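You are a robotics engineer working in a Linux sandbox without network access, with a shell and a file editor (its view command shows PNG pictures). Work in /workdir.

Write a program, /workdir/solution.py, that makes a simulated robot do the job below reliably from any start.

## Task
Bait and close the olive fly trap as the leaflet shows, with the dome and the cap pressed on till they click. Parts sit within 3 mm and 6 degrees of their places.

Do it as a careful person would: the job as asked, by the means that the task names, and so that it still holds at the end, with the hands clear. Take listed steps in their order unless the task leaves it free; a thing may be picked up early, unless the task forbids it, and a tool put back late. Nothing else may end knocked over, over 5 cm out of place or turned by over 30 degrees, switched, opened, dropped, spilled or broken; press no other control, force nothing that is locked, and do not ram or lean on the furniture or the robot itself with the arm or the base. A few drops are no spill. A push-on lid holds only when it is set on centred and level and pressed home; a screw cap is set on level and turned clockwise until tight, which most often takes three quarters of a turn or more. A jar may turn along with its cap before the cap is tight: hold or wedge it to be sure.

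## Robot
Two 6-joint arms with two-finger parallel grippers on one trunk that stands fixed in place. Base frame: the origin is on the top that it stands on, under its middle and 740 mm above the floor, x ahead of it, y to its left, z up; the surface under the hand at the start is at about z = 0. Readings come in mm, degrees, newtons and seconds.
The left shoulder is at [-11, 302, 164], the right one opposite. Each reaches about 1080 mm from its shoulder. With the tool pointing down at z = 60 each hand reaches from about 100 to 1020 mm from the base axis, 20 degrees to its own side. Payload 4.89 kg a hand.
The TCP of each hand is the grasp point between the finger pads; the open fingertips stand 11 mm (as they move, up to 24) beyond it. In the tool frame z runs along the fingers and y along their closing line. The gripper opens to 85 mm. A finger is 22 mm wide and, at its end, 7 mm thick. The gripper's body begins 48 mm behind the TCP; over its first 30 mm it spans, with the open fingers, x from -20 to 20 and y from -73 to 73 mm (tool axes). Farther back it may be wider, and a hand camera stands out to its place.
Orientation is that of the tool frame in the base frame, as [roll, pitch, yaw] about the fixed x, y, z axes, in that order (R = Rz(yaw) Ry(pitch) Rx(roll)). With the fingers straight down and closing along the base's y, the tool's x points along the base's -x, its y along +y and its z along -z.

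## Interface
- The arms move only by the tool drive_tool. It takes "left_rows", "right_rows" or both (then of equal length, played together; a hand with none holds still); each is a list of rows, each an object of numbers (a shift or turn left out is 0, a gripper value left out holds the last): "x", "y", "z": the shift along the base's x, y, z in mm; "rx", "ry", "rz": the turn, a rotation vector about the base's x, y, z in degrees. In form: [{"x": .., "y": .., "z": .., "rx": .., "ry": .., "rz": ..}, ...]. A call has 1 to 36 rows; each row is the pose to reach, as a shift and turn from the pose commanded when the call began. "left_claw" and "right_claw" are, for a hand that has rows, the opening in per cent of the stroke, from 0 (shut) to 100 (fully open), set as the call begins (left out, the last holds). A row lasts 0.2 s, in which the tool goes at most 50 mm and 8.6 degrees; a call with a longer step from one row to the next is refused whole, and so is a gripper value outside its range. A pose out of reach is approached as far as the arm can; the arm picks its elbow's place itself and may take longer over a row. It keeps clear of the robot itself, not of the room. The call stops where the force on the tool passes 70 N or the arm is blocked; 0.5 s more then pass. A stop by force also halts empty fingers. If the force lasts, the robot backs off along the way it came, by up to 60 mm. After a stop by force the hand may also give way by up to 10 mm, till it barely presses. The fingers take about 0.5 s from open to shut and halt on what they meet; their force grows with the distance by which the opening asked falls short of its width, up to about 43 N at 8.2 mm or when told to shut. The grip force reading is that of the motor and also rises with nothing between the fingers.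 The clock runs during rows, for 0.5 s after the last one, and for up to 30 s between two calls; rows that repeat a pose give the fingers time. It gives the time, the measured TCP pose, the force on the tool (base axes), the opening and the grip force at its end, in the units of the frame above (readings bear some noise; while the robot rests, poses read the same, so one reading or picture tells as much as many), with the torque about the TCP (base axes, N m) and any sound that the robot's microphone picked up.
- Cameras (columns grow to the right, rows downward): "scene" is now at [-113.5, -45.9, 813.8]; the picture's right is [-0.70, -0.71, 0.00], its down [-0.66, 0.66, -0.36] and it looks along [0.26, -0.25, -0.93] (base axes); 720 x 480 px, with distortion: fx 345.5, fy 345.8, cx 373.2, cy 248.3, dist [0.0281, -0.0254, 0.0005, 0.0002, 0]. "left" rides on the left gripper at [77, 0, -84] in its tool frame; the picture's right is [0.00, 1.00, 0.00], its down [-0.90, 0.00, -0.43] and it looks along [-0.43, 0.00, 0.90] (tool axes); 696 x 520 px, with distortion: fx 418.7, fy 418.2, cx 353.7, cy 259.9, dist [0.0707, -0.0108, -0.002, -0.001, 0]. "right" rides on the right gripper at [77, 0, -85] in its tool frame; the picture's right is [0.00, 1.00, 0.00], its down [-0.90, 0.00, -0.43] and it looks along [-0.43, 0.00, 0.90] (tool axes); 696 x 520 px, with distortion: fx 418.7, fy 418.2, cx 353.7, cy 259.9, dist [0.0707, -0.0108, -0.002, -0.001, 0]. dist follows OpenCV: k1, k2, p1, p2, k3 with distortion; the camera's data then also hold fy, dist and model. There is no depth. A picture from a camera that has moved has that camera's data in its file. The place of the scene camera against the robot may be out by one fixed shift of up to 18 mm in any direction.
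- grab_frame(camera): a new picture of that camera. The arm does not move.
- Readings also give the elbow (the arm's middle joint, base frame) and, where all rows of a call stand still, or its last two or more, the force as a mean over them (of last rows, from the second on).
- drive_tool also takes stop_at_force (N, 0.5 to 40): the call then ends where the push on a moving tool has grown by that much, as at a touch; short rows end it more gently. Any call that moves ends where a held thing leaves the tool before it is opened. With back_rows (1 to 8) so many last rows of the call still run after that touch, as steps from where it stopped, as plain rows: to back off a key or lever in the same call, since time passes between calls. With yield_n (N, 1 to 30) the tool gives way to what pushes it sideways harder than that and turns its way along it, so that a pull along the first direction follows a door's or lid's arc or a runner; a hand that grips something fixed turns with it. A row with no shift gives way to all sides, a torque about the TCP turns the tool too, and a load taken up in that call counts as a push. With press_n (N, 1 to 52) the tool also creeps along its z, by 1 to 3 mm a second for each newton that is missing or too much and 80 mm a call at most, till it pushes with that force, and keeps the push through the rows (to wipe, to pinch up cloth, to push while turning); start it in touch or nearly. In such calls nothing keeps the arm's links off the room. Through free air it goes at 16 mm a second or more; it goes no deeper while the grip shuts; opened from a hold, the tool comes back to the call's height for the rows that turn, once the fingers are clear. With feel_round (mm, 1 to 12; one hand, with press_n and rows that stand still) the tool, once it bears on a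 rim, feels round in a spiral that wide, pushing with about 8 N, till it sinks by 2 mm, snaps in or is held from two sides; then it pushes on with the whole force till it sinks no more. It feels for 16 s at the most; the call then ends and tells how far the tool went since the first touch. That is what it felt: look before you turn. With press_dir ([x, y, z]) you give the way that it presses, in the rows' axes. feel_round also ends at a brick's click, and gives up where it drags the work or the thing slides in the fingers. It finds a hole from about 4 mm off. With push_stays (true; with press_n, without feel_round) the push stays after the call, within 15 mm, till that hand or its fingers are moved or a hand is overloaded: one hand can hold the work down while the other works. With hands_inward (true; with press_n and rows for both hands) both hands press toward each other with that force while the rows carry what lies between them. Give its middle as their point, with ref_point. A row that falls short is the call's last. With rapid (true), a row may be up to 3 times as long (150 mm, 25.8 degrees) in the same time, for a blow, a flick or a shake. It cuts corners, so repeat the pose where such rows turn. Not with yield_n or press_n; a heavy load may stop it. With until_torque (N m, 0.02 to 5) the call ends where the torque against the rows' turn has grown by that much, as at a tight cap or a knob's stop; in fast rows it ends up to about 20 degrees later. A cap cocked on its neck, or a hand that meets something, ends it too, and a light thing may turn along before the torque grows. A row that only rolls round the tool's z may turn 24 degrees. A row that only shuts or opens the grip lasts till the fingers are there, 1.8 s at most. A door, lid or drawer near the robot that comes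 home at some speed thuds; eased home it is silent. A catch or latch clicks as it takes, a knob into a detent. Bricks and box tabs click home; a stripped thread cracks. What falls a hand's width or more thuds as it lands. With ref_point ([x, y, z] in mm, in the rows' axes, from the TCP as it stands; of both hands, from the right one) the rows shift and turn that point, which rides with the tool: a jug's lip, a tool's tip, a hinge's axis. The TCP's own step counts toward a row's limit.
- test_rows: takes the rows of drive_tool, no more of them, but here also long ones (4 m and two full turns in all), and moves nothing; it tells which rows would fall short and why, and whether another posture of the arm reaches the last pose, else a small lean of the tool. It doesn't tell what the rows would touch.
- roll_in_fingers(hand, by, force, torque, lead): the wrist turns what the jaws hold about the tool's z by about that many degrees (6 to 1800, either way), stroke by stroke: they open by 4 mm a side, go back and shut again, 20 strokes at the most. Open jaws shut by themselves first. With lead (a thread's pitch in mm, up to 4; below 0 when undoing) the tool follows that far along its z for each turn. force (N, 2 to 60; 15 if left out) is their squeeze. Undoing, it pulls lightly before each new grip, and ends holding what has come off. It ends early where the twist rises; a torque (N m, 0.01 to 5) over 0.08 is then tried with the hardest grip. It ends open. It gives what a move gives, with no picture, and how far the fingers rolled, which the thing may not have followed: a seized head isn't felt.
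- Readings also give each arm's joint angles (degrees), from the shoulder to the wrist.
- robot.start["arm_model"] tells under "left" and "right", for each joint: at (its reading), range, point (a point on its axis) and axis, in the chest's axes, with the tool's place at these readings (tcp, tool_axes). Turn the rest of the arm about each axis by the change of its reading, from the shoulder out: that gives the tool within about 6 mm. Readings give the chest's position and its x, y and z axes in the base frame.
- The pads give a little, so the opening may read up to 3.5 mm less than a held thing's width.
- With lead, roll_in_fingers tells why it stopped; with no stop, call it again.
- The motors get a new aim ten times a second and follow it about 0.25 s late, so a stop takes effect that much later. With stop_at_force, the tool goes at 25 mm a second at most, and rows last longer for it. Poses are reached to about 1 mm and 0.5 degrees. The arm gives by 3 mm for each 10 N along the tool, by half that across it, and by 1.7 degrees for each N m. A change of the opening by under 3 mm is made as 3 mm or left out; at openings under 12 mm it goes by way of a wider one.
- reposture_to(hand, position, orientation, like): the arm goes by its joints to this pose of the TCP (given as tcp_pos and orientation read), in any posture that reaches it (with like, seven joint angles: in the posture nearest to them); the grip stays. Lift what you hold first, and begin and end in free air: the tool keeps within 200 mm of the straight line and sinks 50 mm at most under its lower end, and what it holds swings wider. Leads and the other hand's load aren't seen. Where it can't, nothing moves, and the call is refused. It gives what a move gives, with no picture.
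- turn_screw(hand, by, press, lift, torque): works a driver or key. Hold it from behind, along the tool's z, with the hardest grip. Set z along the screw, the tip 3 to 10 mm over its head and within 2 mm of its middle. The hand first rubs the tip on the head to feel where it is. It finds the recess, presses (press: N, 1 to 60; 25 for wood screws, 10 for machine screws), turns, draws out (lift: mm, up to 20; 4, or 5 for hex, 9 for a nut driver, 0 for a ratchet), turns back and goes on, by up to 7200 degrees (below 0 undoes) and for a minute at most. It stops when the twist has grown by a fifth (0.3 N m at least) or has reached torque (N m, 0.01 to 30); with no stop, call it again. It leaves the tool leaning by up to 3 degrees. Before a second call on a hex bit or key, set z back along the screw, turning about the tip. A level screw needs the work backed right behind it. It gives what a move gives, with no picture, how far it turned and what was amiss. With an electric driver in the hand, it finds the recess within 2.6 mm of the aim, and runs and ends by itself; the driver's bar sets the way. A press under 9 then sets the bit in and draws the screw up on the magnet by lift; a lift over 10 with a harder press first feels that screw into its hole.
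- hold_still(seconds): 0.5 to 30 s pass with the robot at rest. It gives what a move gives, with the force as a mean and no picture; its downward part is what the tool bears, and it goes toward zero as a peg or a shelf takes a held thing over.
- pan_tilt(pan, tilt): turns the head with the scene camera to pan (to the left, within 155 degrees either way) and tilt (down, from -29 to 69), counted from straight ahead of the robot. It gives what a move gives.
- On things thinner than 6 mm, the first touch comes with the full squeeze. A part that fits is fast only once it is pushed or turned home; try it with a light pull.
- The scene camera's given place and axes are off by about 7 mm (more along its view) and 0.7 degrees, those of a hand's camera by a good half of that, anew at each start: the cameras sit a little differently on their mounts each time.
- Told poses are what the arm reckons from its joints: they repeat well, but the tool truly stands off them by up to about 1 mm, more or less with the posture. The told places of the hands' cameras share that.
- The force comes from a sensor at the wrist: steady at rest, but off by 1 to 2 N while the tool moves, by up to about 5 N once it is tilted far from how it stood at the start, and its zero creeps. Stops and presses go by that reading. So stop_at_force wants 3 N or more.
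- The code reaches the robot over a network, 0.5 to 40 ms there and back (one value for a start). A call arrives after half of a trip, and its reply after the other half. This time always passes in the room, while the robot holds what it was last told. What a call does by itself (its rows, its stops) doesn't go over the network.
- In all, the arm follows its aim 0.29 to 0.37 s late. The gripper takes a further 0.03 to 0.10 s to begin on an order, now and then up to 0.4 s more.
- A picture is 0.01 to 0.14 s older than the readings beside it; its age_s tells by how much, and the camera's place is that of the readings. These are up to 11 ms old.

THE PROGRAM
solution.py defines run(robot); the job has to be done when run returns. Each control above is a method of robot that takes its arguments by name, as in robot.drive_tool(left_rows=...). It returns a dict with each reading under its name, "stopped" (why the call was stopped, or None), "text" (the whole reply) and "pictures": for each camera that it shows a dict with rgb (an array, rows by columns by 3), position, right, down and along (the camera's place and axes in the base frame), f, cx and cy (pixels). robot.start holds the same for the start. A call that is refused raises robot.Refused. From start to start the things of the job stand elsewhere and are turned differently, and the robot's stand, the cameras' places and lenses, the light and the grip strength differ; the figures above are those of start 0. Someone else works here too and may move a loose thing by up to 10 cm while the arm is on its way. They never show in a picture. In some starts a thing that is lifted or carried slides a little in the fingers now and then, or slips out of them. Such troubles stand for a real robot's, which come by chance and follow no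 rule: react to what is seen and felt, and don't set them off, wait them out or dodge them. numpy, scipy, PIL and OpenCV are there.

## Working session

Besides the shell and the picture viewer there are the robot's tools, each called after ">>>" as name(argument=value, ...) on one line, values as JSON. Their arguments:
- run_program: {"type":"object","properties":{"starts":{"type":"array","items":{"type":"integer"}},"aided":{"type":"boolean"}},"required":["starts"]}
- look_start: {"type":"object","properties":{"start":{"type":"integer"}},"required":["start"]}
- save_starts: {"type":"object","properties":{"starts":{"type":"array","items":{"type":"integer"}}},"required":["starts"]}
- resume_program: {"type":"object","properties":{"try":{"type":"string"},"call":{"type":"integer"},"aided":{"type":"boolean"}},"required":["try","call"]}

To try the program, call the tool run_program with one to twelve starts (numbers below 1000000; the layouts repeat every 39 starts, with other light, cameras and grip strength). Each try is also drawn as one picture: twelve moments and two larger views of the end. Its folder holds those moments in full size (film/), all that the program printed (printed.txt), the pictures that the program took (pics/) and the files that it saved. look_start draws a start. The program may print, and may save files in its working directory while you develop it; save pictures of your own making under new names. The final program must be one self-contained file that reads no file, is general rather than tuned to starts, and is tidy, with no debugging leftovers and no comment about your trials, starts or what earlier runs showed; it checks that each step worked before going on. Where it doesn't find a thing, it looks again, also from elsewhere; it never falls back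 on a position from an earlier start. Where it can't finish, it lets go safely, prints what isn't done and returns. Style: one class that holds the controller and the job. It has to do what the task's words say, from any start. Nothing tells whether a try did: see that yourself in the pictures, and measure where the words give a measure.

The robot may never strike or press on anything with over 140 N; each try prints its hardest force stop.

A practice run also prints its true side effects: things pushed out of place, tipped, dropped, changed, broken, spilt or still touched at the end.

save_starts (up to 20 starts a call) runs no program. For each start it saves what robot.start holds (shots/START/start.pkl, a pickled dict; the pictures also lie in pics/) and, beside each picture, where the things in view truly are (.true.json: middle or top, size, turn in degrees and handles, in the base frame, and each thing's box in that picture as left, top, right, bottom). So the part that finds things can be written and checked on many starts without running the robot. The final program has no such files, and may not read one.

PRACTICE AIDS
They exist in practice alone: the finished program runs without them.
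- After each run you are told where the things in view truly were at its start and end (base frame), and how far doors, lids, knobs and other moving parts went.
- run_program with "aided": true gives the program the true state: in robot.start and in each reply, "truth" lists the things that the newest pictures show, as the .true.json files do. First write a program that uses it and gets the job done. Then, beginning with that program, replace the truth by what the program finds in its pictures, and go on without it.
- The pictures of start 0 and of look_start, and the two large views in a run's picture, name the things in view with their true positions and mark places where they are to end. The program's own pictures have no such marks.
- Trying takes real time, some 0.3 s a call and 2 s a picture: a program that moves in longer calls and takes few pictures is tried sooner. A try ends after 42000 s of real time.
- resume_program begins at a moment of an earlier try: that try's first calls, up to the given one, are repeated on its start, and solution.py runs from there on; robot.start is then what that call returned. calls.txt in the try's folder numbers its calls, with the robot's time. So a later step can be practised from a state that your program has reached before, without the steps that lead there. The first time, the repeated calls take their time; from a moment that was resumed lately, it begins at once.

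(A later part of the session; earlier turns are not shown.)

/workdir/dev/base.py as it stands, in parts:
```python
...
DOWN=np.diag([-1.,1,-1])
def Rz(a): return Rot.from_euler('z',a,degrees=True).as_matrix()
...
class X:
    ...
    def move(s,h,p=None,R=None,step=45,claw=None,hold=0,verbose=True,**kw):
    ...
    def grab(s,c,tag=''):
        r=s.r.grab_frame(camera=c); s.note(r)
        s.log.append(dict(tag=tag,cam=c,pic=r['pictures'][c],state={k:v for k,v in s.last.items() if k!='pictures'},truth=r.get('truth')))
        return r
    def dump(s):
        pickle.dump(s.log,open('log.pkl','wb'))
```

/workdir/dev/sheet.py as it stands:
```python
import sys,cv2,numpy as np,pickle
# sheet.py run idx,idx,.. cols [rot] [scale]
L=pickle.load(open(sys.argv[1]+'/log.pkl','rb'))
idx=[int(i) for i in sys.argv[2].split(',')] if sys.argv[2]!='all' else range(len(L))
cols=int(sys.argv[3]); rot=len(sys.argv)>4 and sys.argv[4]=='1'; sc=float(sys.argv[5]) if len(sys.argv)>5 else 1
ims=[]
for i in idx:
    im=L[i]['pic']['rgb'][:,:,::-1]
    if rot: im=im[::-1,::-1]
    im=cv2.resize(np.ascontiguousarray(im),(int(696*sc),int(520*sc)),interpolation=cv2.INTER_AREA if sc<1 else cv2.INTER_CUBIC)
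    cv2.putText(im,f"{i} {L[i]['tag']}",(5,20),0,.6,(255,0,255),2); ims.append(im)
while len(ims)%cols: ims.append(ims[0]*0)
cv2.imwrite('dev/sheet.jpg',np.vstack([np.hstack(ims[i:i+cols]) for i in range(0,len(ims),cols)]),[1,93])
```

View /workdir/dev/sheet.jpg

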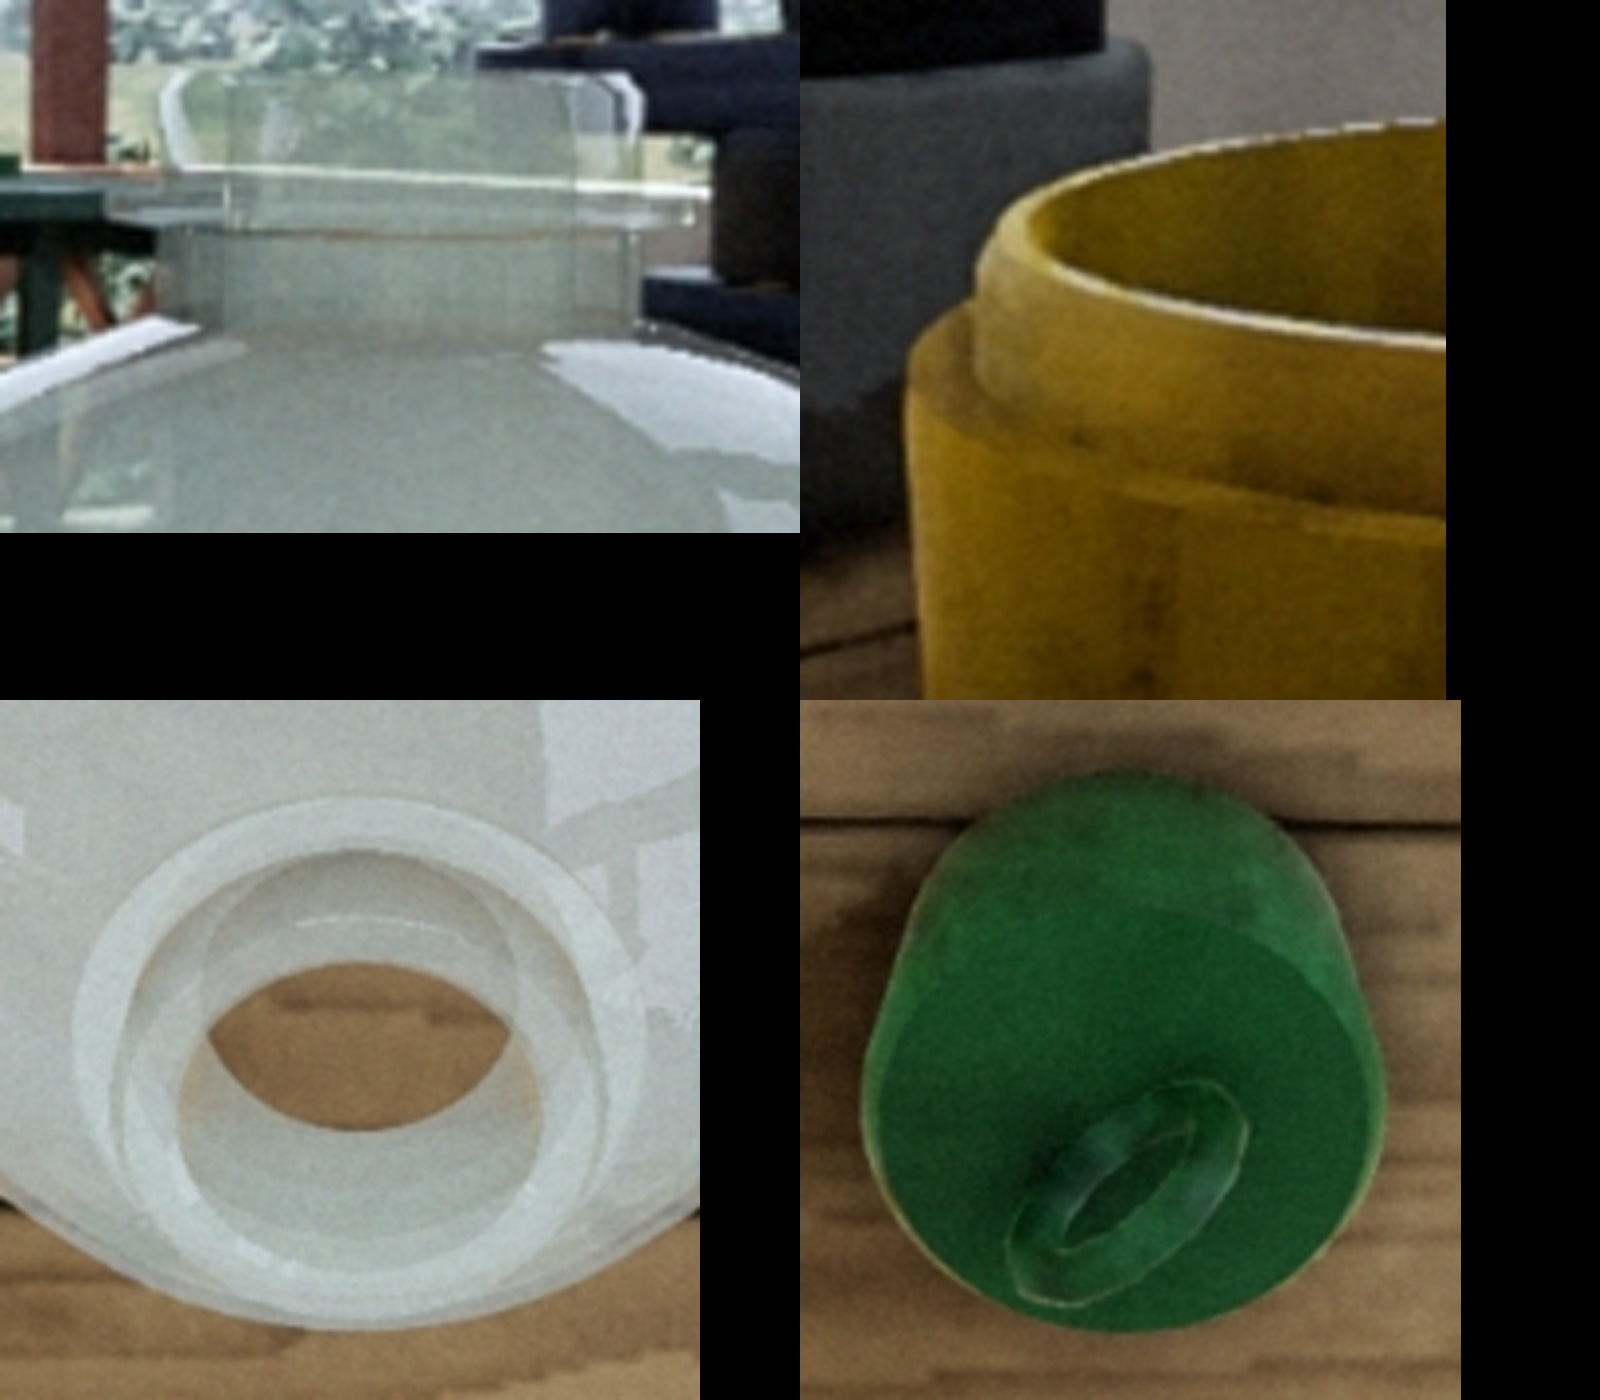

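```bash
cd /workdir; cat > dev/cam.py <<'E'
import numpy as np,cv2,pickle
from scipy.spatial.transform import Rotation as Rot
from scipy.optimize import least_squares
from scipy.ndimage import map_coordinates
def pose(p,m=np.zeros(6)):
    A=np.c_[p['right'],p['down'],p['along']]
    u,_,v=np.linalg.svd(A); A=u@v
    return np.array(p['position'])+A@m[:3], A@Rot.from_rotvec(m[3:6],degrees=True).as_matrix()
def proj(p,X,m=np.zeros(6)):
    c,A=pose(p,m); q=(np.asarray(X,float)-c)@A
    x,y=q[...,0]/q[...,2],q[...,1]/q[...,2]; k1,k2,p1,p2,k3=p['dist']; r=x*x+y*y
    g=1+r*(k1+r*(k2+r*k3))
    return np.stack([p['f']*(x*g+2*p1*x*y+p2*(r+2*x*x))+p['cx'],p['fy']*(y*g+p1*(r+2*y*y)+2*p2*x*y)+p['cy']],-1)
def rays(p,uv,m=np.zeros(6)):
    K=np.array([[p['f'],0,p['cx']],[0,p['fy'],p['cy']],[0,0,1]])
    n=cv2.undistortPoints(np.asarray(uv,float).reshape(-1,1,2),K,np.array(p['dist'])).reshape(-1,2)
    c,A=pose(p,m); return c,np.c_[n,np.ones(len(n))]@A.T
def plane(p,uv,z,m=np.zeros(6)):
    c,d=rays(p,uv,m); return c+d*((z-c[2])/d[:,2])[:,None]
def woodcal(P,verbose=True):
    m=np.zeros(7)
    for it in range(3):
        G=[]
        for p in P:
            rgb=p['rgb'].astype(np.float32); g=np.log(rgb.sum(2)+10)
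            g=cv2.GaussianBlur(g,(0,0),1)-cv2.GaussianBlur(g,(0,0),8)
            b=cv2.GaussianBlur(rgb,(0,0),3)
            ok=(b[...,0]>1.08*b[...,1])&(b[...,1]>1.12*b[...,2])&(b[...,2]>.3*b[...,0])&(b[...,0]>50)&(b[...,0]<1.7*b[...,1])
            ok=cv2.erode(ok.astype(np.uint8),np.ones((15,15)))
            xs,ys=np.meshgrid(np.arange(-100,600,.5),np.arange(-550,450,.5),indexing='ij')
            X=np.stack([xs,ys,xs*0+m[6]],-1); uv=proj(p,X,m).astype(np.float32)
            c,A=pose(p,m); q=(X-c)@A; uv[(q[...,2]<np.hypot(q[...,0],q[...,1])*.8)|(q[...,2]>330)]=-10
            G.append((cv2.remap(g,uv[...,0],uv[...,1],1),cv2.remap(ok,uv[...,0],uv[...,1],0)))
        M=[]; W=30; S=24 if it==0 else 5
        for i in range(len(P)):
            for j in range(i):
                both=cv2.erode(G[i][1]&G[j][1],np.ones((2*W+1,2*W+1)))
                pts=np.argwhere(both[::30,::30])*30
                for a,b in pts:
                    if min(a,b)<W+S or a+W+S>=both.shape[0] or b+W+S>=both.shape[1]: continue
                    t=G[i][0][a-W:a+W+1,b-W:b+W+1]; s=G[j][0][a-W-S:a+W+S+1,b-W-S:b+W+S+1]
                    r=cv2.matchTemplate(s,t,cv2.TM_CCOEFF_NORMED); u,v=np.unravel_index(r.argmax(),r.shape)
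                    if r.max()<.75 or min(u,v)<1 or max(u,v)>2*S-1: continue
                    g=np.array([r[u+1,v]-r[u-1,v],r[u,v+1]-r[u,v-1]])/2
                    xy=(r[u+1,v+1]+r[u-1,v-1]-r[u+1,v-1]-r[u-1,v+1])/4
                    H=-np.array([[r[u+1,v]+r[u-1,v]-2*r[u,v],xy],[xy,r[u,v+1]+r[u,v-1]-2*r[u,v]]])
                    if np.linalg.eigvalsh(H)[0]<.008: continue
                    d=np.linalg.solve(H,g)+[u-S,v-S]
                    X=np.array([-100+a*.5,-550+b*.5,m[6]])
                    M.append((i,j,*proj(P[i],X,m),*proj(P[j],X+np.r_[d*.5,0],m)))
        M=np.array(M)
        def res(m):
            a=np.zeros((len(M),3)); b=a.copy()
            for i,p in enumerate(P):
                k=M[:,0]==i
                if k.any(): a[k]=plane(p,M[k,2:4],m[6],m)
                k=M[:,1]==i
                if k.any(): b[k]=plane(p,M[k,4:6],m[6],m)
            return (a-b)[:,:2].ravel()
        s=least_squares(res,m,loss='cauchy',f_scale=.5); m=s.x
        if verbose: print(len(M),m.round(2),np.median(abs(s.fun)).round(3))
    return m
if __name__=='__main__':
    L=pickle.load(open('runs/005_start3/log.pkl','rb'))
    for ids in (range(8),range(8,23),range(23)):
        m=woodcal([L[i]['pic'] for i in ids])
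E
time python3 dev/cam.py
```

```text
205 [ -0.6  -13.36  24.87   0.17   0.35  -0.32 -33.4 ] 0.101
214 [ -0.52 -13.45  24.98   0.17   0.32  -0.3  -33.59] 0.11
215 [ -0.5  -13.69  25.51   0.17   0.32  -0.29 -34.19] 0.109
919 [ -0.53   6.6  -17.46   0.14   0.35  -0.43  13.32] 0.14
1041 [ -0.53   5.94 -16.1    0.14   0.35  -0.43  11.81] 0.134
1041 [ -0.53   5.93 -16.1    0.14   0.35  -0.43  11.81] 0.134
1410 [-0.49 -0.29 -2.92  0.14  0.34 -0.42 -2.72] 0.142
1612 [-0.49  0.45 -4.48  0.14  0.34 -0.41 -1.01] 0.138
1616 [-0.49  0.51 -4.6   0.14  0.34 -0.41 -0.87] 0.139/workdir/dev/cam.py:31: RuntimeWarning: overflow encountered in cast
  X=np.stack([xs,ys,xs*0+m[6]],-1); uv=proj(p,X,m).astype(np.float32)

real	0m40.525s
user	0m36.917s
sys	0m5.728s
```

```bash
cd /workdir; cat > dev/hough.py <<'E'
import sys; sys.path.insert(0,'dev')
from cam import *
from scipy.optimize import minimize
from scipy.ndimage import maximum_filter
L=pickle.load(open('runs/005_start3/log.pkl','rb'))
m=np.array([-0.49,0.51+.87*.43,-4.6-.87*.9,.14,.34,-.41])
th=np.linspace(0,2*np.pi,120,endpoint=False)
def grads(p):
    g=cv2.GaussianBlur(np.sqrt(p['rgb'].astype(np.float32)+5),(0,0),.8)
    return cv2.Sobel(g,cv2.CV_32F,1,0)/8,cv2.Sobel(g,cv2.CV_32F,0,1)/8
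def score(P,G,c,r,z):
    r=np.atleast_1d(r)[:,None]; s=0
    X=np.stack([c[0]+r*np.cos(th),c[1]+r*np.sin(th),0*r*th+z],-1)
    for p,(gx,gy) in zip(P,G):
        uv=proj(p,X,m).astype(np.float32); t=np.roll(uv,-1,1)-np.roll(uv,1,1); t/=np.linalg.norm(t,axis=-1,keepdims=True)
        a=cv2.remap(gx,uv[...,0].copy(),uv[...,1].copy(),2)*t[...,1:]-cv2.remap(gy,uv[...,0].copy(),uv[...,1].copy(),2)*t[...,:1]
        s=s+np.sqrt(np.linalg.norm(a,axis=-1)).mean(1)
    return s/len(P)
out=[]
for name,ids,c,r0,z0,R,Z in [('bowl',[0,1,2,3,4,5,6,7,26],(153,30),15,40,70,50),('dome',[8,9,10,27],(142,-185),16,95,70,100),('cap',[11,12,13],(379,-292),26,36,30,62),('lure',[14,15,16,24],(340,-74),10,43,14,48),('basket',[17,18,19,25],(318,232),21,38,25,42),('tablet',[20,21,22],(359,159),10,21,14,26)]:
    P=[L[i]['pic'] for i in ids]; G=[grads(p) for p in P]
    def H(c):
        rs=np.arange(4,R,.2); zs=np.arange(-2,Z,.2)
        return rs,zs,np.array([score(P,G,c,rs,z) for z in zs])
    rs,zs,h=H(c); i,j=np.unravel_index(h.argmax(),h.shape)
    x0=np.array([*c,rs[j],zs[i]])
    s=minimize(lambda v:-score(P,G,v[:2],v[2],v[3])[0],x0,method='Nelder-Mead',options=dict(initial_simplex=np.vstack([x0,x0+np.eye(4)*.4])))
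    print(name,s.x.round(2))
    rs,zs,h=H(s.x[:2])
    pk=np.argwhere((h==maximum_filter(h,9))); pk=sorted(pk,key=lambda k:-h[tuple(k)])[:12]
    print('  ',[(round(float(rs[j]),1),round(float(zs[i]),1),round(float(h[i,j]),2)) for i,j in pk])
    im=np.clip((h-np.percentile(h,20))/(np.percentile(h,99.9)-np.percentile(h,20)),0,1)[::-1]*255
    im=cv2.resize(im.astype(np.uint8),None,fx=1.5,fy=1.5); cv_=np.zeros((780,im.shape[1]+5),np.uint8); cv_[-im.shape[0]:,:im.shape[1]]=im; out.append(cv_)
cv2.imwrite('dev/sheet.jpg',np.hstack(out))
E
time python3 dev/hough.py
```

```text
bowl [154.53  29.61  15.25  42.08]
   [(15.2, 42.0, 1.96), (18.2, 41.8, 1.33), (58.8, 43.2, 1.18), (15.8, 48.2, 1.16), (61.0, 43.0, 1.02), (20.6, 34.8, 0.98), (29.0, 4.6, 0.95), (66.6, 34.0, 0.94), (18.0, 27.2, 0.8), (14.2, 27.8, 0.76), (20.6, 19.2, 0.74), (24.8, 20.8, 0.73)]
dome [ 143.49 -185.29   61.11   46.6 ]
   [(16.0, 71.0, 0.84), (61.0, 46.8, 0.84), (16.0, 94.8, 0.79), (9.8, 81.2, 0.74), (18.6, 99.6, 0.71), (20.6, 95.4, 0.71), (22.4, 85.8, 0.68), (21.8, 95.8, 0.66), (14.6, 73.8, 0.65), (6.2, 86.6, 0.65), (48.8, 63.6, 0.65), (7.2, 85.2, 0.64)]
cap [ 380.82 -291.92   24.03   34.97]
   [(24.0, 35.0, 0.99), (25.4, 32.4, 0.85), (26.4, 0.6, 0.67), (26.6, 1.6, 0.67), (5.4, 60.8, 0.66), (8.2, 56.8, 0.66), (10.8, 53.4, 0.58), (4.2, 34.0, 0.58), (4.0, 54.6, 0.56), (4.4, 40.0, 0.55), (29.8, 13.2, 0.55), (29.0, 11.2, 0.54)]
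lure [340.55 -73.9    9.06  43.77]
   [(9.0, 43.8, 0.89), (10.0, 42.4, 0.85), (10.0, 1.2, 0.67), (10.4, 13.0, 0.57), (10.4, 7.4, 0.57), (12.8, 9.0, 0.56), (10.2, 16.8, 0.53), (12.6, 0.8, 0.53), (10.4, 20.0, 0.53), (10.4, 30.4, 0.53), (10.4, 24.8, 0.53), (10.2, 26.8, 0.53)]
basket [318.86 232.38  11.98  38.01]
   [(12.0, 38.0, 1.31), (21.0, 37.8, 1.08), (10.2, 34.4, 1.05), (6.4, 33.4, 1.01), (4.2, 35.6, 0.96), (8.0, 30.2, 0.95), (6.2, 39.4, 0.89), (6.0, 36.0, 0.89), (4.4, 23.8, 0.84), (4.6, 31.0, 0.83), (5.0, 41.4, 0.82), (6.4, 27.6, 0.81)]
tablet [360.4  159.45  10.05  20.91]
   [(10.0, 21.0, 1.29), (10.2, 1.4, 0.95), (10.4, 13.8, 0.6), (10.4, 12.6, 0.6), (5.4, -2.0, 0.48), (5.0, 14.4, 0.36), (6.0, 16.2, 0.35), (4.2, 13.0, 0.35), (8.0, 9.2, 0.35), (4.6, 9.4, 0.35), (4.0, 24.6, 0.21), (4.6, 21.2, 0.21)]
real	0m49.633s
user	0m49.559s
sys	0m0.120s
```

View /workdir/dev/sheet.jpg

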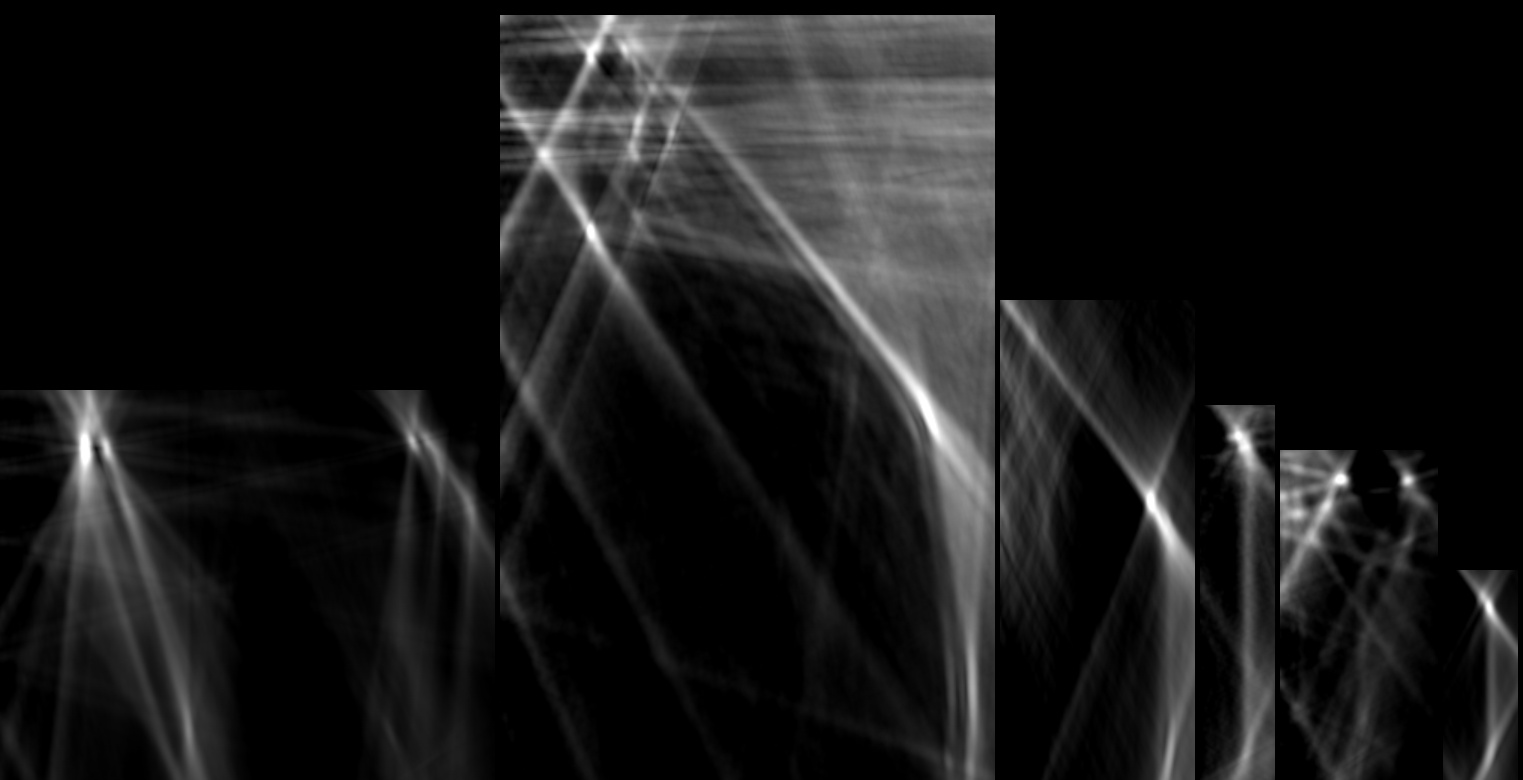

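```bash
cd /workdir; cat > dev/h2.py <<'E'
exec(open('dev/hough.py').read().split('out=[]')[0])
P=[L[i]['pic'] for i in range(8)]; G=[grads(p) for p in P]
c=np.array([154.53,29.61])
# ortho view at z=10
ims=[]
for p in P[3:6]:
    xs,ys=np.meshgrid(np.arange(-70,70,.25),np.arange(-70,70,.25))
    uv=proj(p,np.stack([c[0]+xs,c[1]-ys,xs*0+10],-1),m).astype(np.float32)
    ims.append(cv2.remap((np.sqrt(p['rgb'][...,::-1]/255.)*255).astype(np.uint8),uv[...,0],uv[...,1],2))
best=[]
for a in range(0,120,2):
    for R in range(40,48):
        s=sum(score(P[3:6],G[3:6],c+R*np.array([np.cos(np.radians(a+k)),np.sin(np.radians(a+k))]),[11,11.5,12,13.5,14],10).max() for k in (0,120,240)); best.append((s,a,R))
s,a,R=max(best); print(s,a,R)
for k in (0,120,240):
    cc=c+R*np.array([np.cos(np.radians(a+k)),np.sin(np.radians(a+k))])
    for r0 in (11.5,13.5):
        x0=np.array([*cc,r0,10])
        s=minimize(lambda v:-score(P,G,v[:2],v[2],v[3])[0],x0,method='Nelder-Mead',options=dict(initial_simplex=np.vstack([x0,x0+np.eye(4)*.4])))
        d=s.x[:2]-c; print(s.x.round(2),np.hypot(*d).round(2),np.degrees(np.arctan2(d[1],d[0])).round(1),s.fun)
# side views on the vertical plane through the axis
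row=[]
for i,cc,W,Hh,sc in ((25,(318.86,232.38),28,56,10),(27,(143.49,-185.29),35,70,8),(26,c,70,140,4)):
    p=L[i]['pic']; cam,_=pose(p,m); u=np.array(cc)-cam[:2]; u/=np.linalg.norm(u); v=np.array([u[1],-u[0]])
    z0={25:-8,27:45,26:-40}[i]
    a,z=np.meshgrid(np.arange(560)/sc-W,z0+Hh-np.arange(560)/sc)
    uv=proj(p,np.stack([cc[0]+a*v[0],cc[1]+a*v[1],z],-1),m).astype(np.float32)
    im=cv2.remap((np.sqrt(p['rgb'][...,::-1]/255.)*255).astype(np.uint8),uv[...,0],uv[...,1],2)
    for t in range(-100,130,10):
        x=int((t+W)*sc); y=int((z0+Hh-t)*sc)
        cv2.line(im,(x,0),(x,560),(255,0,255),1); cv2.line(im,(0,y),(560,y),(255,0,255),1); cv2.putText(im,str(t),(0,y),0,.4,(255,0,0)); cv2.putText(im,str(t),(x,10),0,.4,(255,0,0))
    row.append(im)
cv2.imwrite('dev/sheet.jpg',np.vstack([np.hstack(ims),np.hstack(row)]))
E
time python3 dev/h2.py
```

```text
2.5303452 48 44
[183.63  62.62  10.57  11.01] 44.0 48.6 -1.1086816787719727
[183.65  62.64  13.56  11.75] 44.03 48.6 -1.0778766870498657
[112.08  38.4   10.89  11.32] 43.35 168.3 -0.9947441816329956
[111.45  38.19  13.55  12.01] 43.92 168.7 -1.0994737148284912
[168.59 -12.04  10.79  10.66] 43.96 -71.3 -1.0400336980819702
[168.54 -12.08  13.58  11.97] 43.98 -71.4 -1.1156457662582397
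real	0m2.109s
user	0m2.128s
sys	0m0.184s
```

View /workdir/dev/sheet.jpg

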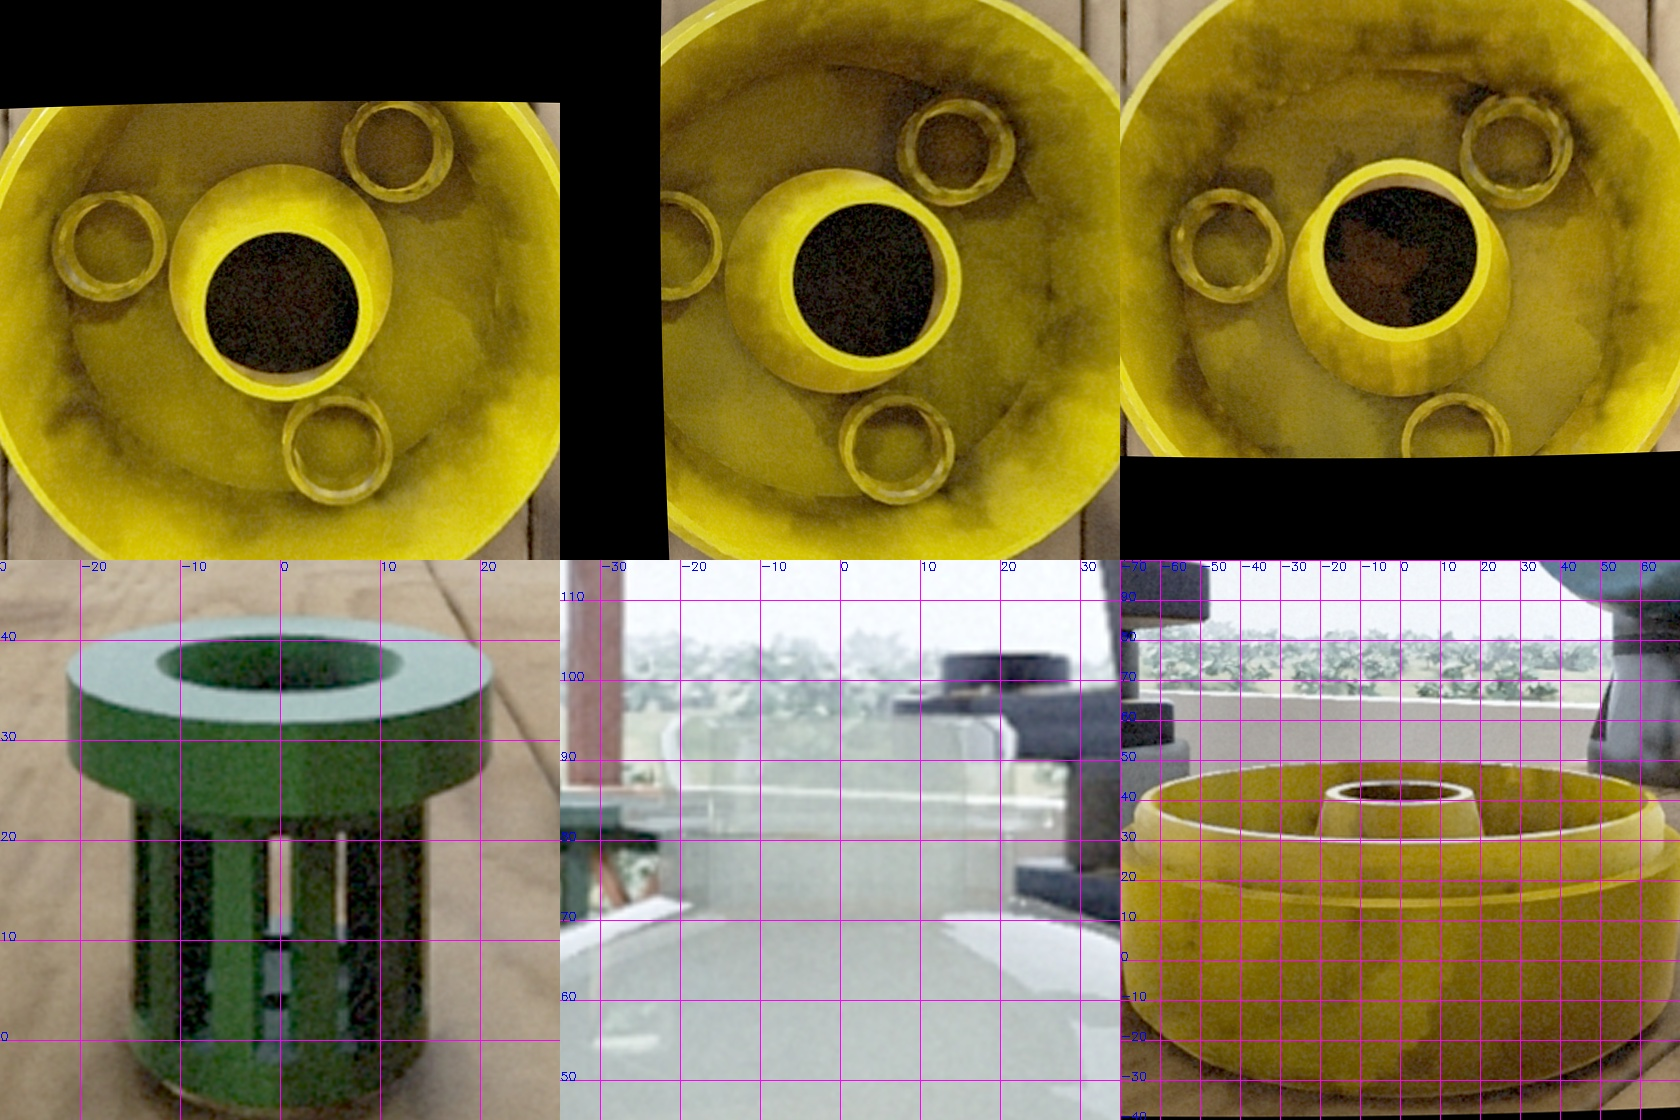

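```bash
cd /workdir; cat > dev/e3.py <<'E'
def run(robot):
    x=X(robot); h='right'
    def fine(p,R,n=3,tol=.2):
        for i in range(n):
            q,Q=x.pose(h); d=np.array(p)-q; rv=Rot.from_matrix(R@Q.T).as_rotvec(degrees=True)
            print('   err',d.round(2),rv.round(2))
            if np.linalg.norm(d[:2])<tol and np.linalg.norm(rv)<.15: break
            x.move(h,x.cmd[h][0]+d,Rot.from_rotvec(rv,degrees=True).as_matrix()@x.cmd[h][1],verbose=False)
    for w in (100,60,25,0):
        x.move(h,[450,0,100],DOWN,claw=w,verbose=False); x.move(h,[450,0,32],DOWN)
        r=x.move(h,[450,0,5],step=1.5,stop_at_force=4); 
    print(r['text'])
    bowl=np.array([154.53,29.61])
    for k,(t,a) in enumerate((((360.4,159.45),48.6),((309.3,60.2),168.6),((369,291.3),-71.4))):
        R=Rz(60)@DOWN
        off=3
        p=np.r_[t,34.5]+off*R[:,0]
        x.move(h,p+[0,0,100],R,claw=45,verbose=False); x.move(h,p+[0,0,30],R,verbose=False); fine(p+[0,0,30],R)
        x.move(h,x.cmd[h][0]-[0,0,30],step=15); x.move(h,claw=19,hold=3)
        x.move(h,x.cmd[h][0]+[0,0,80]); x.grab(h,'held')
        u=np.array([np.cos(np.radians(a)),np.sin(np.radians(a)),0])
        R=Rz(a)@DOWN   # camera inward
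        if k==1: R=Rz(a-180)@DOWN; off=3
        p=np.r_[bowl+44*u[:2],38.5]+off*R[:,0]
        x.move(h,p+[0,0,76],R,verbose=False); x.move(h,p+[0,0,45],R,verbose=False); fine(p+[0,0,45],R); x.grab(h,'over cup')
        x.move(h,x.cmd[h][0]-[0,0,33],step=6,stop_at_force=4); fine(p+[0,0,12],R); x.grab(h,'over cup')
        x.move(h,x.cmd[h][0]-[0,0,15],step=2,stop_at_force=4)
        x.move(h,claw=29,hold=2); x.grab(h,'released')
        r=x.move(h,x.cmd[h][0]+[0,0,80],step=20); x.grab(h,'after')
        print([t for t in x.truth['bait tablet'] if t['centre'][2]>12],x.truth['fly trap bowl'])
    x.dump()
E
cat dev/base.py dev/e3.py > solution.py
```

```text
(no output)
```

>>> run_program(starts=[3], aided=true)

```text
start 3: the program ran to its end; ended at 95 s after 85 calls; force stops 0; side effects: none; picture: runs/006_start3/film.png
truly, at the start (base frame, mm): fly trap bowl middle [153.0, 30.0, 22.0], turned -101.0 degrees; bait tablet middle [359.0, 159.0, 11.0], turned -39.0 degrees; bait tablet middle [308.0, 60.0, 11.0], turned 122.0 degrees; bait tablet middle [368.0, 291.0, 11.0], turned -122.0 degrees; lure basket middle [318.0, 232.0, 19.0], turned 44.0 degrees; scent lure middle [340.0, -74.0, 22.0], turned 109.0 degrees; clear trap dome middle [142.0, -185.0, 48.0], turned 105.0 degrees; hanger cap middle [379.0, -292.0, 29.0], turned -53.0 degrees; leaflet middle [656.0, -24.0, 133.0], turned -91.0 degrees; coil of garden wire middle [630.0, 400.0, 10.0], turned -90.0 degrees; taped carton of refills middle [630.0, -410.0, 55.0], turned -95.0 degrees
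truly, at the end (base frame, mm): fly trap bowl middle [152.0, 31.0, 22.0], turned -102.0 degrees; bait tablet middle [182.0, 63.0, 15.0], turned -51.0 degrees; bait tablet middle [109.0, 40.0, 15.0], turned 56.0 degrees; bait tablet middle [162.0, -9.0, 18.0], turned 104.0 degrees; lure basket middle [318.0, 232.0, 19.0], turned 44.0 degrees; scent lure middle [340.0, -74.0, 22.0], turned 109.0 degrees; clear trap dome middle [142.0, -185.0, 48.0], turned 105.0 degrees; coil of garden wire middle [630.0, 400.0, 10.0], turned -90.0 degrees
.  126.4] -> [167.5  -9.3 126.4] [-179.9, -0.1, 108.9] F [0.2, 0.1, -0.7] open 24.8 0.1 J [56.8, -2.9, 0.0, 127.0, 124.1, 89.9, 127.9] stop None t 94.8 pics []
[{'name': 'bait tablet', 'centre': [360.0, 159.0, 91.0], 'size': [20.0, 20.0, 22.0], 'yaw': -39.0, 'tilt': 0, 'foot_top_z': [80.0, 102.0]}, {'name': 'bait tablet', 'centre': [183.0, 62.0, 90.0], 'size': [20.0, 20.0, 22.0], 'yaw': -50.0, 'tilt': 0, 'foot_top_z': [79.0, 101.0]}, {'name': 'bait tablet', 'centre': [182.0, 62.0, 59.0], 'size': [20.0, 20.0, 22.0], 'yaw': -50.0, 'tilt': 1, 'foot_top_z': [48.0, 70.0]}, {'name': 'bait tablet', 'centre': [183.0, 62.0, 26.0], 'size': [20.0, 20.0, 22.0], 'yaw': -50.0, 'tilt': 0, 'foot_top_z': [15.0, 37.0]}, {'name': 'bait tablet', 'centre': [309.0, 60.0, 91.0], 'size': [20.0, 20.0, 22.0], 'yaw': 122.0, 'tilt': 0, 'foot_top_z': [80.0, 102.0]}, {'name': 'bait tablet', 'centre': [112.0, 38.0, 91.0], 'size': [20.0, 20.0, 22.0], 'yaw': 51.0, 'tilt': 0, 'foot_top_z': [80.0, 102.0]}, {'name': 'bait tablet', 'centre': [112.0, 38.0, 60.0], 'size': [20.0, 20.0, 22.0], 'yaw': 51.0, 'tilt': 0, 'foot_top_z': [49.0, 71.0]}, {'name': 'bait tablet', 'centre': [112.0, 38.0, 44.0], 'size': [20.0, 20.0, 22.0], 'yaw': 51.0, 'tilt': 0, 'foot_top_z': [32.0, 55.0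]}, {'name': 'bait tablet', 'centre': [112.0, 37.0, 23.0], 'size': [20.0, 20.0, 22.0], 'yaw': 51.0, 'tilt': 0, 'foot_top_z': [12.0, 34.0]}, {'name': 'bait tablet', 'centre': [368.0, 291.0, 92.0], 'size': [20.0, 20.0, 22.0], 'yaw': -122.0, 'tilt': 0, 'foot_top_z': [81.0, 103.0]}, {'name': 'bait tablet', 'centre': [167.0, -12.0, 91.0], 'size': [20.0, 20.0, 22.0], 'yaw': 107.0, 'tilt': 0, 'foot_top_z': [80.0, 102.0]}, {'name': 'bait tablet', 'centre': [168.0, -12.0, 60.0], 'size': [20.0, 20.0, 22.0], 'yaw': 107.0, 'tilt': 0, 'foot_top_z': [49.0, 71.0]}, {'name': 'bait tablet', 'centre': [167.0, -11.0, 22.0], 'size': [20.0, 20.0, 22.0], 'yaw': 112.0, 'tilt': 12, 'foot_top_z': [8.0, 35.0]}, {'name': 'bait tablet', 'centre': [182.0, 63.0, 15.0], 'size': [20.0, 20.0, 22.0], 'yaw': -51.0, 'tilt': 0, 'foot_top_z': [4.0, 26.0]}, {'name': 'bait tablet', 'centre': [109.0, 40.0, 15.0], 'size': [20.0, 20.0, 22.0], 'yaw': 56.0, 'tilt': 0, 'foot_top_z': [4.0, 26.0]}, {'name': 'bait tablet', 'centre': [162.0, -9.0, 18.0], 'size': [20.0, 20.0, 22.0], 'yaw': 104.0, 'tilt': 45, 'foot_top_z': [0.0, 36.0]}] [{'name': 'fly trap bowl', 'centre': [152.0, 31.0, 22.0], 'size': [133.0, 131.0, 43.0], 'yaw': -102.0, 'tilt': 0, 'foot_top_z': [0.0, 43.0]}]
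```

```bash
cd /workdir; R=$(ls -d runs/*|tail -1); echo $R; sed 's/J \[[^]]*\]//; s/pics \[\]//' $R/printed.txt | grep -v '^left_\|^chest' | cut -c1-330; python3 dev/sheet.py $R 0,1,2,3,4,6,7,8,14 3 0 0.8
```

```text
runs/006_start3
move right [450.   0.  32.] -> [449.8   0.6  31.8] [-180.0, 0.0, 179.9] F [0.1, -0.3, 0.5] open 85.3 0.1  stop None t 3.0 
move right [450.   0.   5.] -> [4.50e+02 2.00e-01 1.09e+01] [-180.0, 0.0, 179.9] F [-0.1, 0.3, 1.1] open 85.3 0.4  stop stopped in row 17 (right hand): the force on the tool changed by as much as was asked; the commanded pose now lies on the row's line, as far along as the tool got t 7.0 
move right [450.   0.  32.] -> [ 4.501e+02 -1.000e-01  3.180e+01] [-179.9, 0.0, 179.9] F [0.1, 0.1, 0.2] open 51.3 0.1  stop None t 9.1 
move right [450.   0.   5.] -> [4.505e+02 3.000e-01 2.100e+01] [-180.0, 0.0, 179.9] F [0.3, 0.7, 0.5] open 51.3 0.1  stop stopped in row 10 (right hand): the force on the tool changed by as much as was asked; the commanded pose now lies on the row's line, as far along as the tool got t 11.6 
move right [450.   0.  32.] -> [449.2  -0.5  31.8] [-179.9, 0.0, -179.6] F [-0.1, 0.4, 0.1] open 20.8 0.2  stop None t 14.5 
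move right [450.   0.   5.] -> [449.5  -0.6  24.3] [-180.0, 0.0, -179.6] F [-0.3, 0.4, 0.6] open 20.8 0.1  stop stopped in row 7 (right hand): the force on the tool changed by as much as was asked; the commanded pose now lies on the row's line, as far along as the tool got t 16.5 
move right [450.   0.  32.] -> [4.495e+02 2.000e-01 3.150e+01] [-179.9, 0.0, 179.9] F [-0.3, 0.7, 0.3] open 0.0 46.0  stop None t 18.6 
move right [450.   0.   5.] -> [4.499e+02 2.000e-01 2.400e+01] [180.0, 0.0, 179.9] F [-0.4, 0.0, 0.4] open 0.0 46.0  stop stopped in row 8 (right hand): the force on the tool changed by as much as was asked; the commanded pose now lies on the row's line, as far along as the tool got t 20.7 
time: 20.7
right_tcp_pos: [449.9, 0.2, 24.0]
right_orientation: [180.0, 0.0, 179.9]
right_ft_force: [-0.4, 0.0, 0.4]
right_torque: [-0.01, -0.03, 0.02]
right_opening: 0.0
right_finger_force: 46.0
right_joint angles: [33.7, 25.7, 0.0, 110.1, 135.8, 90.0, 33.8]
right_elbow: [208.9, -312.0, 547.0]
right joints allow a turn about the tool's z of: [140.0, -200.0]
head pan, tilt: [-13.8, 66.9]
stopped in row 8 (right hand): the force on the tool changed by as much as was asked; the commanded pose now lies on the row's line, as far along as the tool got
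   err [ 0.   -0.05  0.7 ] [0.14 0.04 0.1 ]
   err [ 0.   -0.05 -0.9 ] [0.05 0.09 0.1 ]
move right [358.9 156.8  35.2] -> [359.  157.   35.1] [-179.9, 0.0, -120.1] F [0.0, 0.3, 0.2] open 38.1 0.0  stop None t 26.1 
move right [358.9 156.8  35.2] -> [359.  156.9  35.1] [-179.9, 0.0, -120.1] F [-0.2, 0.1, 0.8] open 19.7 21.9  stop None t 27.8 
move right [358.9 156.8 115.2] -> [358.8 157.2 115.4] [-179.9, 0.0, -120.2] F [0.2, 0.4, -0.5] open 19.7 21.9  stop None t 28.9 
   err [-0.06  0.36 -0.2 ] [ 0.07 -0.07  0.3 ]
   err [-0.46 -0.84  0.1 ] [ 0.08 -0.07 -0.2 ]
   err [0.04 0.26 0.2 ] [ 0.08 -0.07 -0.2 ]
move right [181.2  60.2  50.6] -> [180.6  60.5  50.9] [179.7, 0.3, -131.7] F [-0.4, 0.1, 0.0] open 19.7 21.7  stop None t 36.3 
   err [ 1.04 -0.14 -0.4 ] [-0.42 -0.03  0.3 ]
   err [-0.16 -0.04  0.7 ] [ 0.19  0.37 -0.2 ]
   err [ 0.04 -0.04 -0.9 ] [ 0.01 -0.14  0.2 ]
move right [182.1  60.   35. ] -> [181.7  60.5  39.1] [179.9, -0.1, -131.1] F [-0.1, 0.6, 0.6] open 19.7 22.1  stop stopped in row 8 (right hand): the force on the tool changed by as much as was asked; the commanded pose now lies on the row's line, as far along as the tool got t 41.2 
move right [181.7  60.5  39.1] -> [181.7  60.4  39.1] [179.9, -0.1, -131.1] F [-0.5, 0.4, 0.2] open 24.8 0.0  stop None t 42.7 
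move right [181.7  60.5 119.1] -> [181.9  60.6 118.9] [179.9, -0.1, -131.1] F [-0.6, 0.4, -1.1] open 24.8 0.1  stop None t 44.2 
[{'name': 'bait tablet', 'centre': [360.0, 159.0, 91.0], 'size': [20.0, 20.0, 22.0], 'yaw': -39.0, 'tilt': 0, 'foot_top_z': [80.0, 102.0]}, {'name': 'bait tablet', 'centre': [183.0, 62.0, 90.0], 'size': [20.0, 20.0, 22.0], 'yaw': -50.0, 'tilt': 0, 'foot_top_z': [79.0, 101.0]}, {'name': 'bait tablet', 'centre': [182.0, 62.0, 59.0
   err [-0.4 -0.1  0.6] [0.19 0.12 0.3 ]
   err [ 0.6 -0.2 -0.5] [ 0.1   0.17 -0.2 ]
   err [-0.6  0.1 -0.4] [-0.46 -0.2  -0.2 ]
move right [307.4  57.4  34.2] -> [307.3  57.1  34. ] [-179.8, 0.0, -120.3] F [-0.3, 0.3, 0.5] open 38.9 0.0  stop None t 50.3 
move right [307.4  57.4  34.2] -> [307.3  57.1  34. ] [-179.8, 0.0, -120.3] F [-0.5, 0.1, 1.0] open 19.7 22.0  stop None t 52.0 
move right [307.4  57.4 114.2] -> [307.2  57.  114.2] [-179.8, -0.1, -120.3] F [-0.1, 0.4, -0.4] open 19.7 22.1  stop None t 53.1 
   err [-0.14 -0.   -0.2 ] [-0.06  0.22 -0.  ]
   err [-0.14 -0.2  -0.2 ] [ 0.31 -0.47 -0.  ]
   err [-0.04 -0.    0.1 ] [-0.14  0.33 -0.  ]
move right [108.1  38.7  50.2] -> [108.4  38.8  66.8] [179.8, 0.3, 168.6] F [0.1, 0.4, 0.8] open 19.7 21.7  stop stopped in row 5 (right hand): the force on the tool changed by as much as was asked; the commanded pose now lies on the row's line, as far along as the tool got t 60.8 
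   err [  0.06   0.1  -16.3 ] [-0.14  0.33 -0.  ]
   err [0.16 0.4  0.3 ] [ 0.25 -0.26 -0.  ]
   err [ 0.06 -0.8  -0.2 ] [-0.24 -0.16  0.  ]
move right [108.7  38.5  35.6] -> [109.3  38.4  46.2] [-179.7, 0.3, 168.6] F [0.0, 1.0, 0.7] open 19.7 21.9  stop stopped in row 5 (right hand): the force on the tool changed by as much as was asked; the commanded pose now lies on the row's line, as far along as the tool got t 65.0 
move right [109.3  38.4  46.2] -> [109.3  38.4  46.1] [-179.7, 0.3, 168.6] F [-0.1, 1.0, 0.1] open 24.8 0.0  stop None t 66.3 
move right [109.3  38.4 126.2] -> [108.9  37.8 125.9] [-179.7, 0.3, 168.6] F [0.0, 0.7, -0.2] open 24.8 0.0  stop None t 67.9 
[{'name': 'bait tablet', 'centre': [360.0, 159.0, 91.0], 'size': [20.0, 20.0, 22.0], 'yaw': -39.0, 'tilt': 0, 'foot_top_z': [80.0, 102.0]}, {'name': 'bait tablet', 'centre': [183.0, 62.0, 90.0], 'size': [20.0, 20.0, 22.0], 'yaw': -50.0, 'tilt': 0, 'foot_top_z': [79.0, 101.0]}, {'name': 'bait tablet', 'centre': [182.0, 62.0, 59.0
   err [ 0.4  0.2 -0.1] [ 0.33 -0.42  0.4 ]
   err [ 0.5  0.4 -0.6] [-0.12  0.19 -0.1 ]
   err [-0.7 -0.6  0.6] [-0.12  0.19 -0.1 ]
move right [367.7 288.7  34.4] -> [367.2 288.7  34.2] [179.7, 0.0, -119.9] F [0.4, 0.2, 0.0] open 38.9 0.1  stop None t 75.2 
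move right [367.7 288.7  34.4] -> [367.2 288.7  34.4] [179.7, 0.0, -119.9] F [0.2, 0.0, 0.7] open 20.0 21.7  stop None t 76.9 
move right [367.7 288.7 114.4] -> [367.2 288.9 115.1] [179.8, -0.1, -119.9] F [0.0, 0.2, -0.4] open 20.0 21.9  stop None t 78.0 
   err [0.81 0.75 0.  ] [-0.44  0.06  0.1 ]
   err [-0.69 -0.35  0.  ] [ 0.03 -0.09  0.1 ]
   err [ 0.51 -0.95  0.  ] [ 0.  -0.   0.1]
move right [168.2  -9.8  50.5] -> [167.7 -10.3  50.7] [-179.9, 0.0, 108.5] F [-0.1, 0.2, 0.6] open 20.0 22.2  stop None t 87.7 
   err [-0.09  1.05 -0.2 ] [ 0.03 -0.09  0.1 ]
   err [-0.29  0.05  0.3 ] [ 0.  -0.   0.1]
   err [ 0.91 -0.35  0.1 ] [ 0.09  0.35 -0.3 ]
move right [168.8  -9.   35.7] -> [168.1  -9.   46.4] [-179.8, -0.1, 108.9] F [0.2, 0.2, 0.7] open 20.0 22.0  stop stopped in row 5 (right hand): the force on the tool changed by as much as was asked; the commanded pose now lies on the row's line, as far along as the tool got t 91.8 
move right [168.1  -9.   46.4] -> [168.   -9.1  46.4] [-179.8, -0.1, 108.9] F [-0.2, 0.4, 0.3] open 24.8 0.2  stop None t 93.3 
move right [168.1  -9.  126.4] -> [167.5  -9.3 126.4] [-179.9, -0.1, 108.9] F [0.2, 0.1, -0.7] open 24.8 0.1  stop None t 94.8 
[{'name': 'bait tablet', 'centre': [360.0, 159.0, 91.0], 'size': [20.0, 20.0, 22.0], 'yaw': -39.0, 'tilt': 0, 'foot_top_z': [80.0, 102.0]}, {'name': 'bait tablet', 'centre': [183.0, 62.0, 90.0], 'size': [20.0, 20.0, 22.0], 'yaw': -50.0, 'tilt': 0, 'foot_top_z': [79.0, 101.0]}, {'name': 'bait tablet', 'centre': [182.0, 62.0, 59.0
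```

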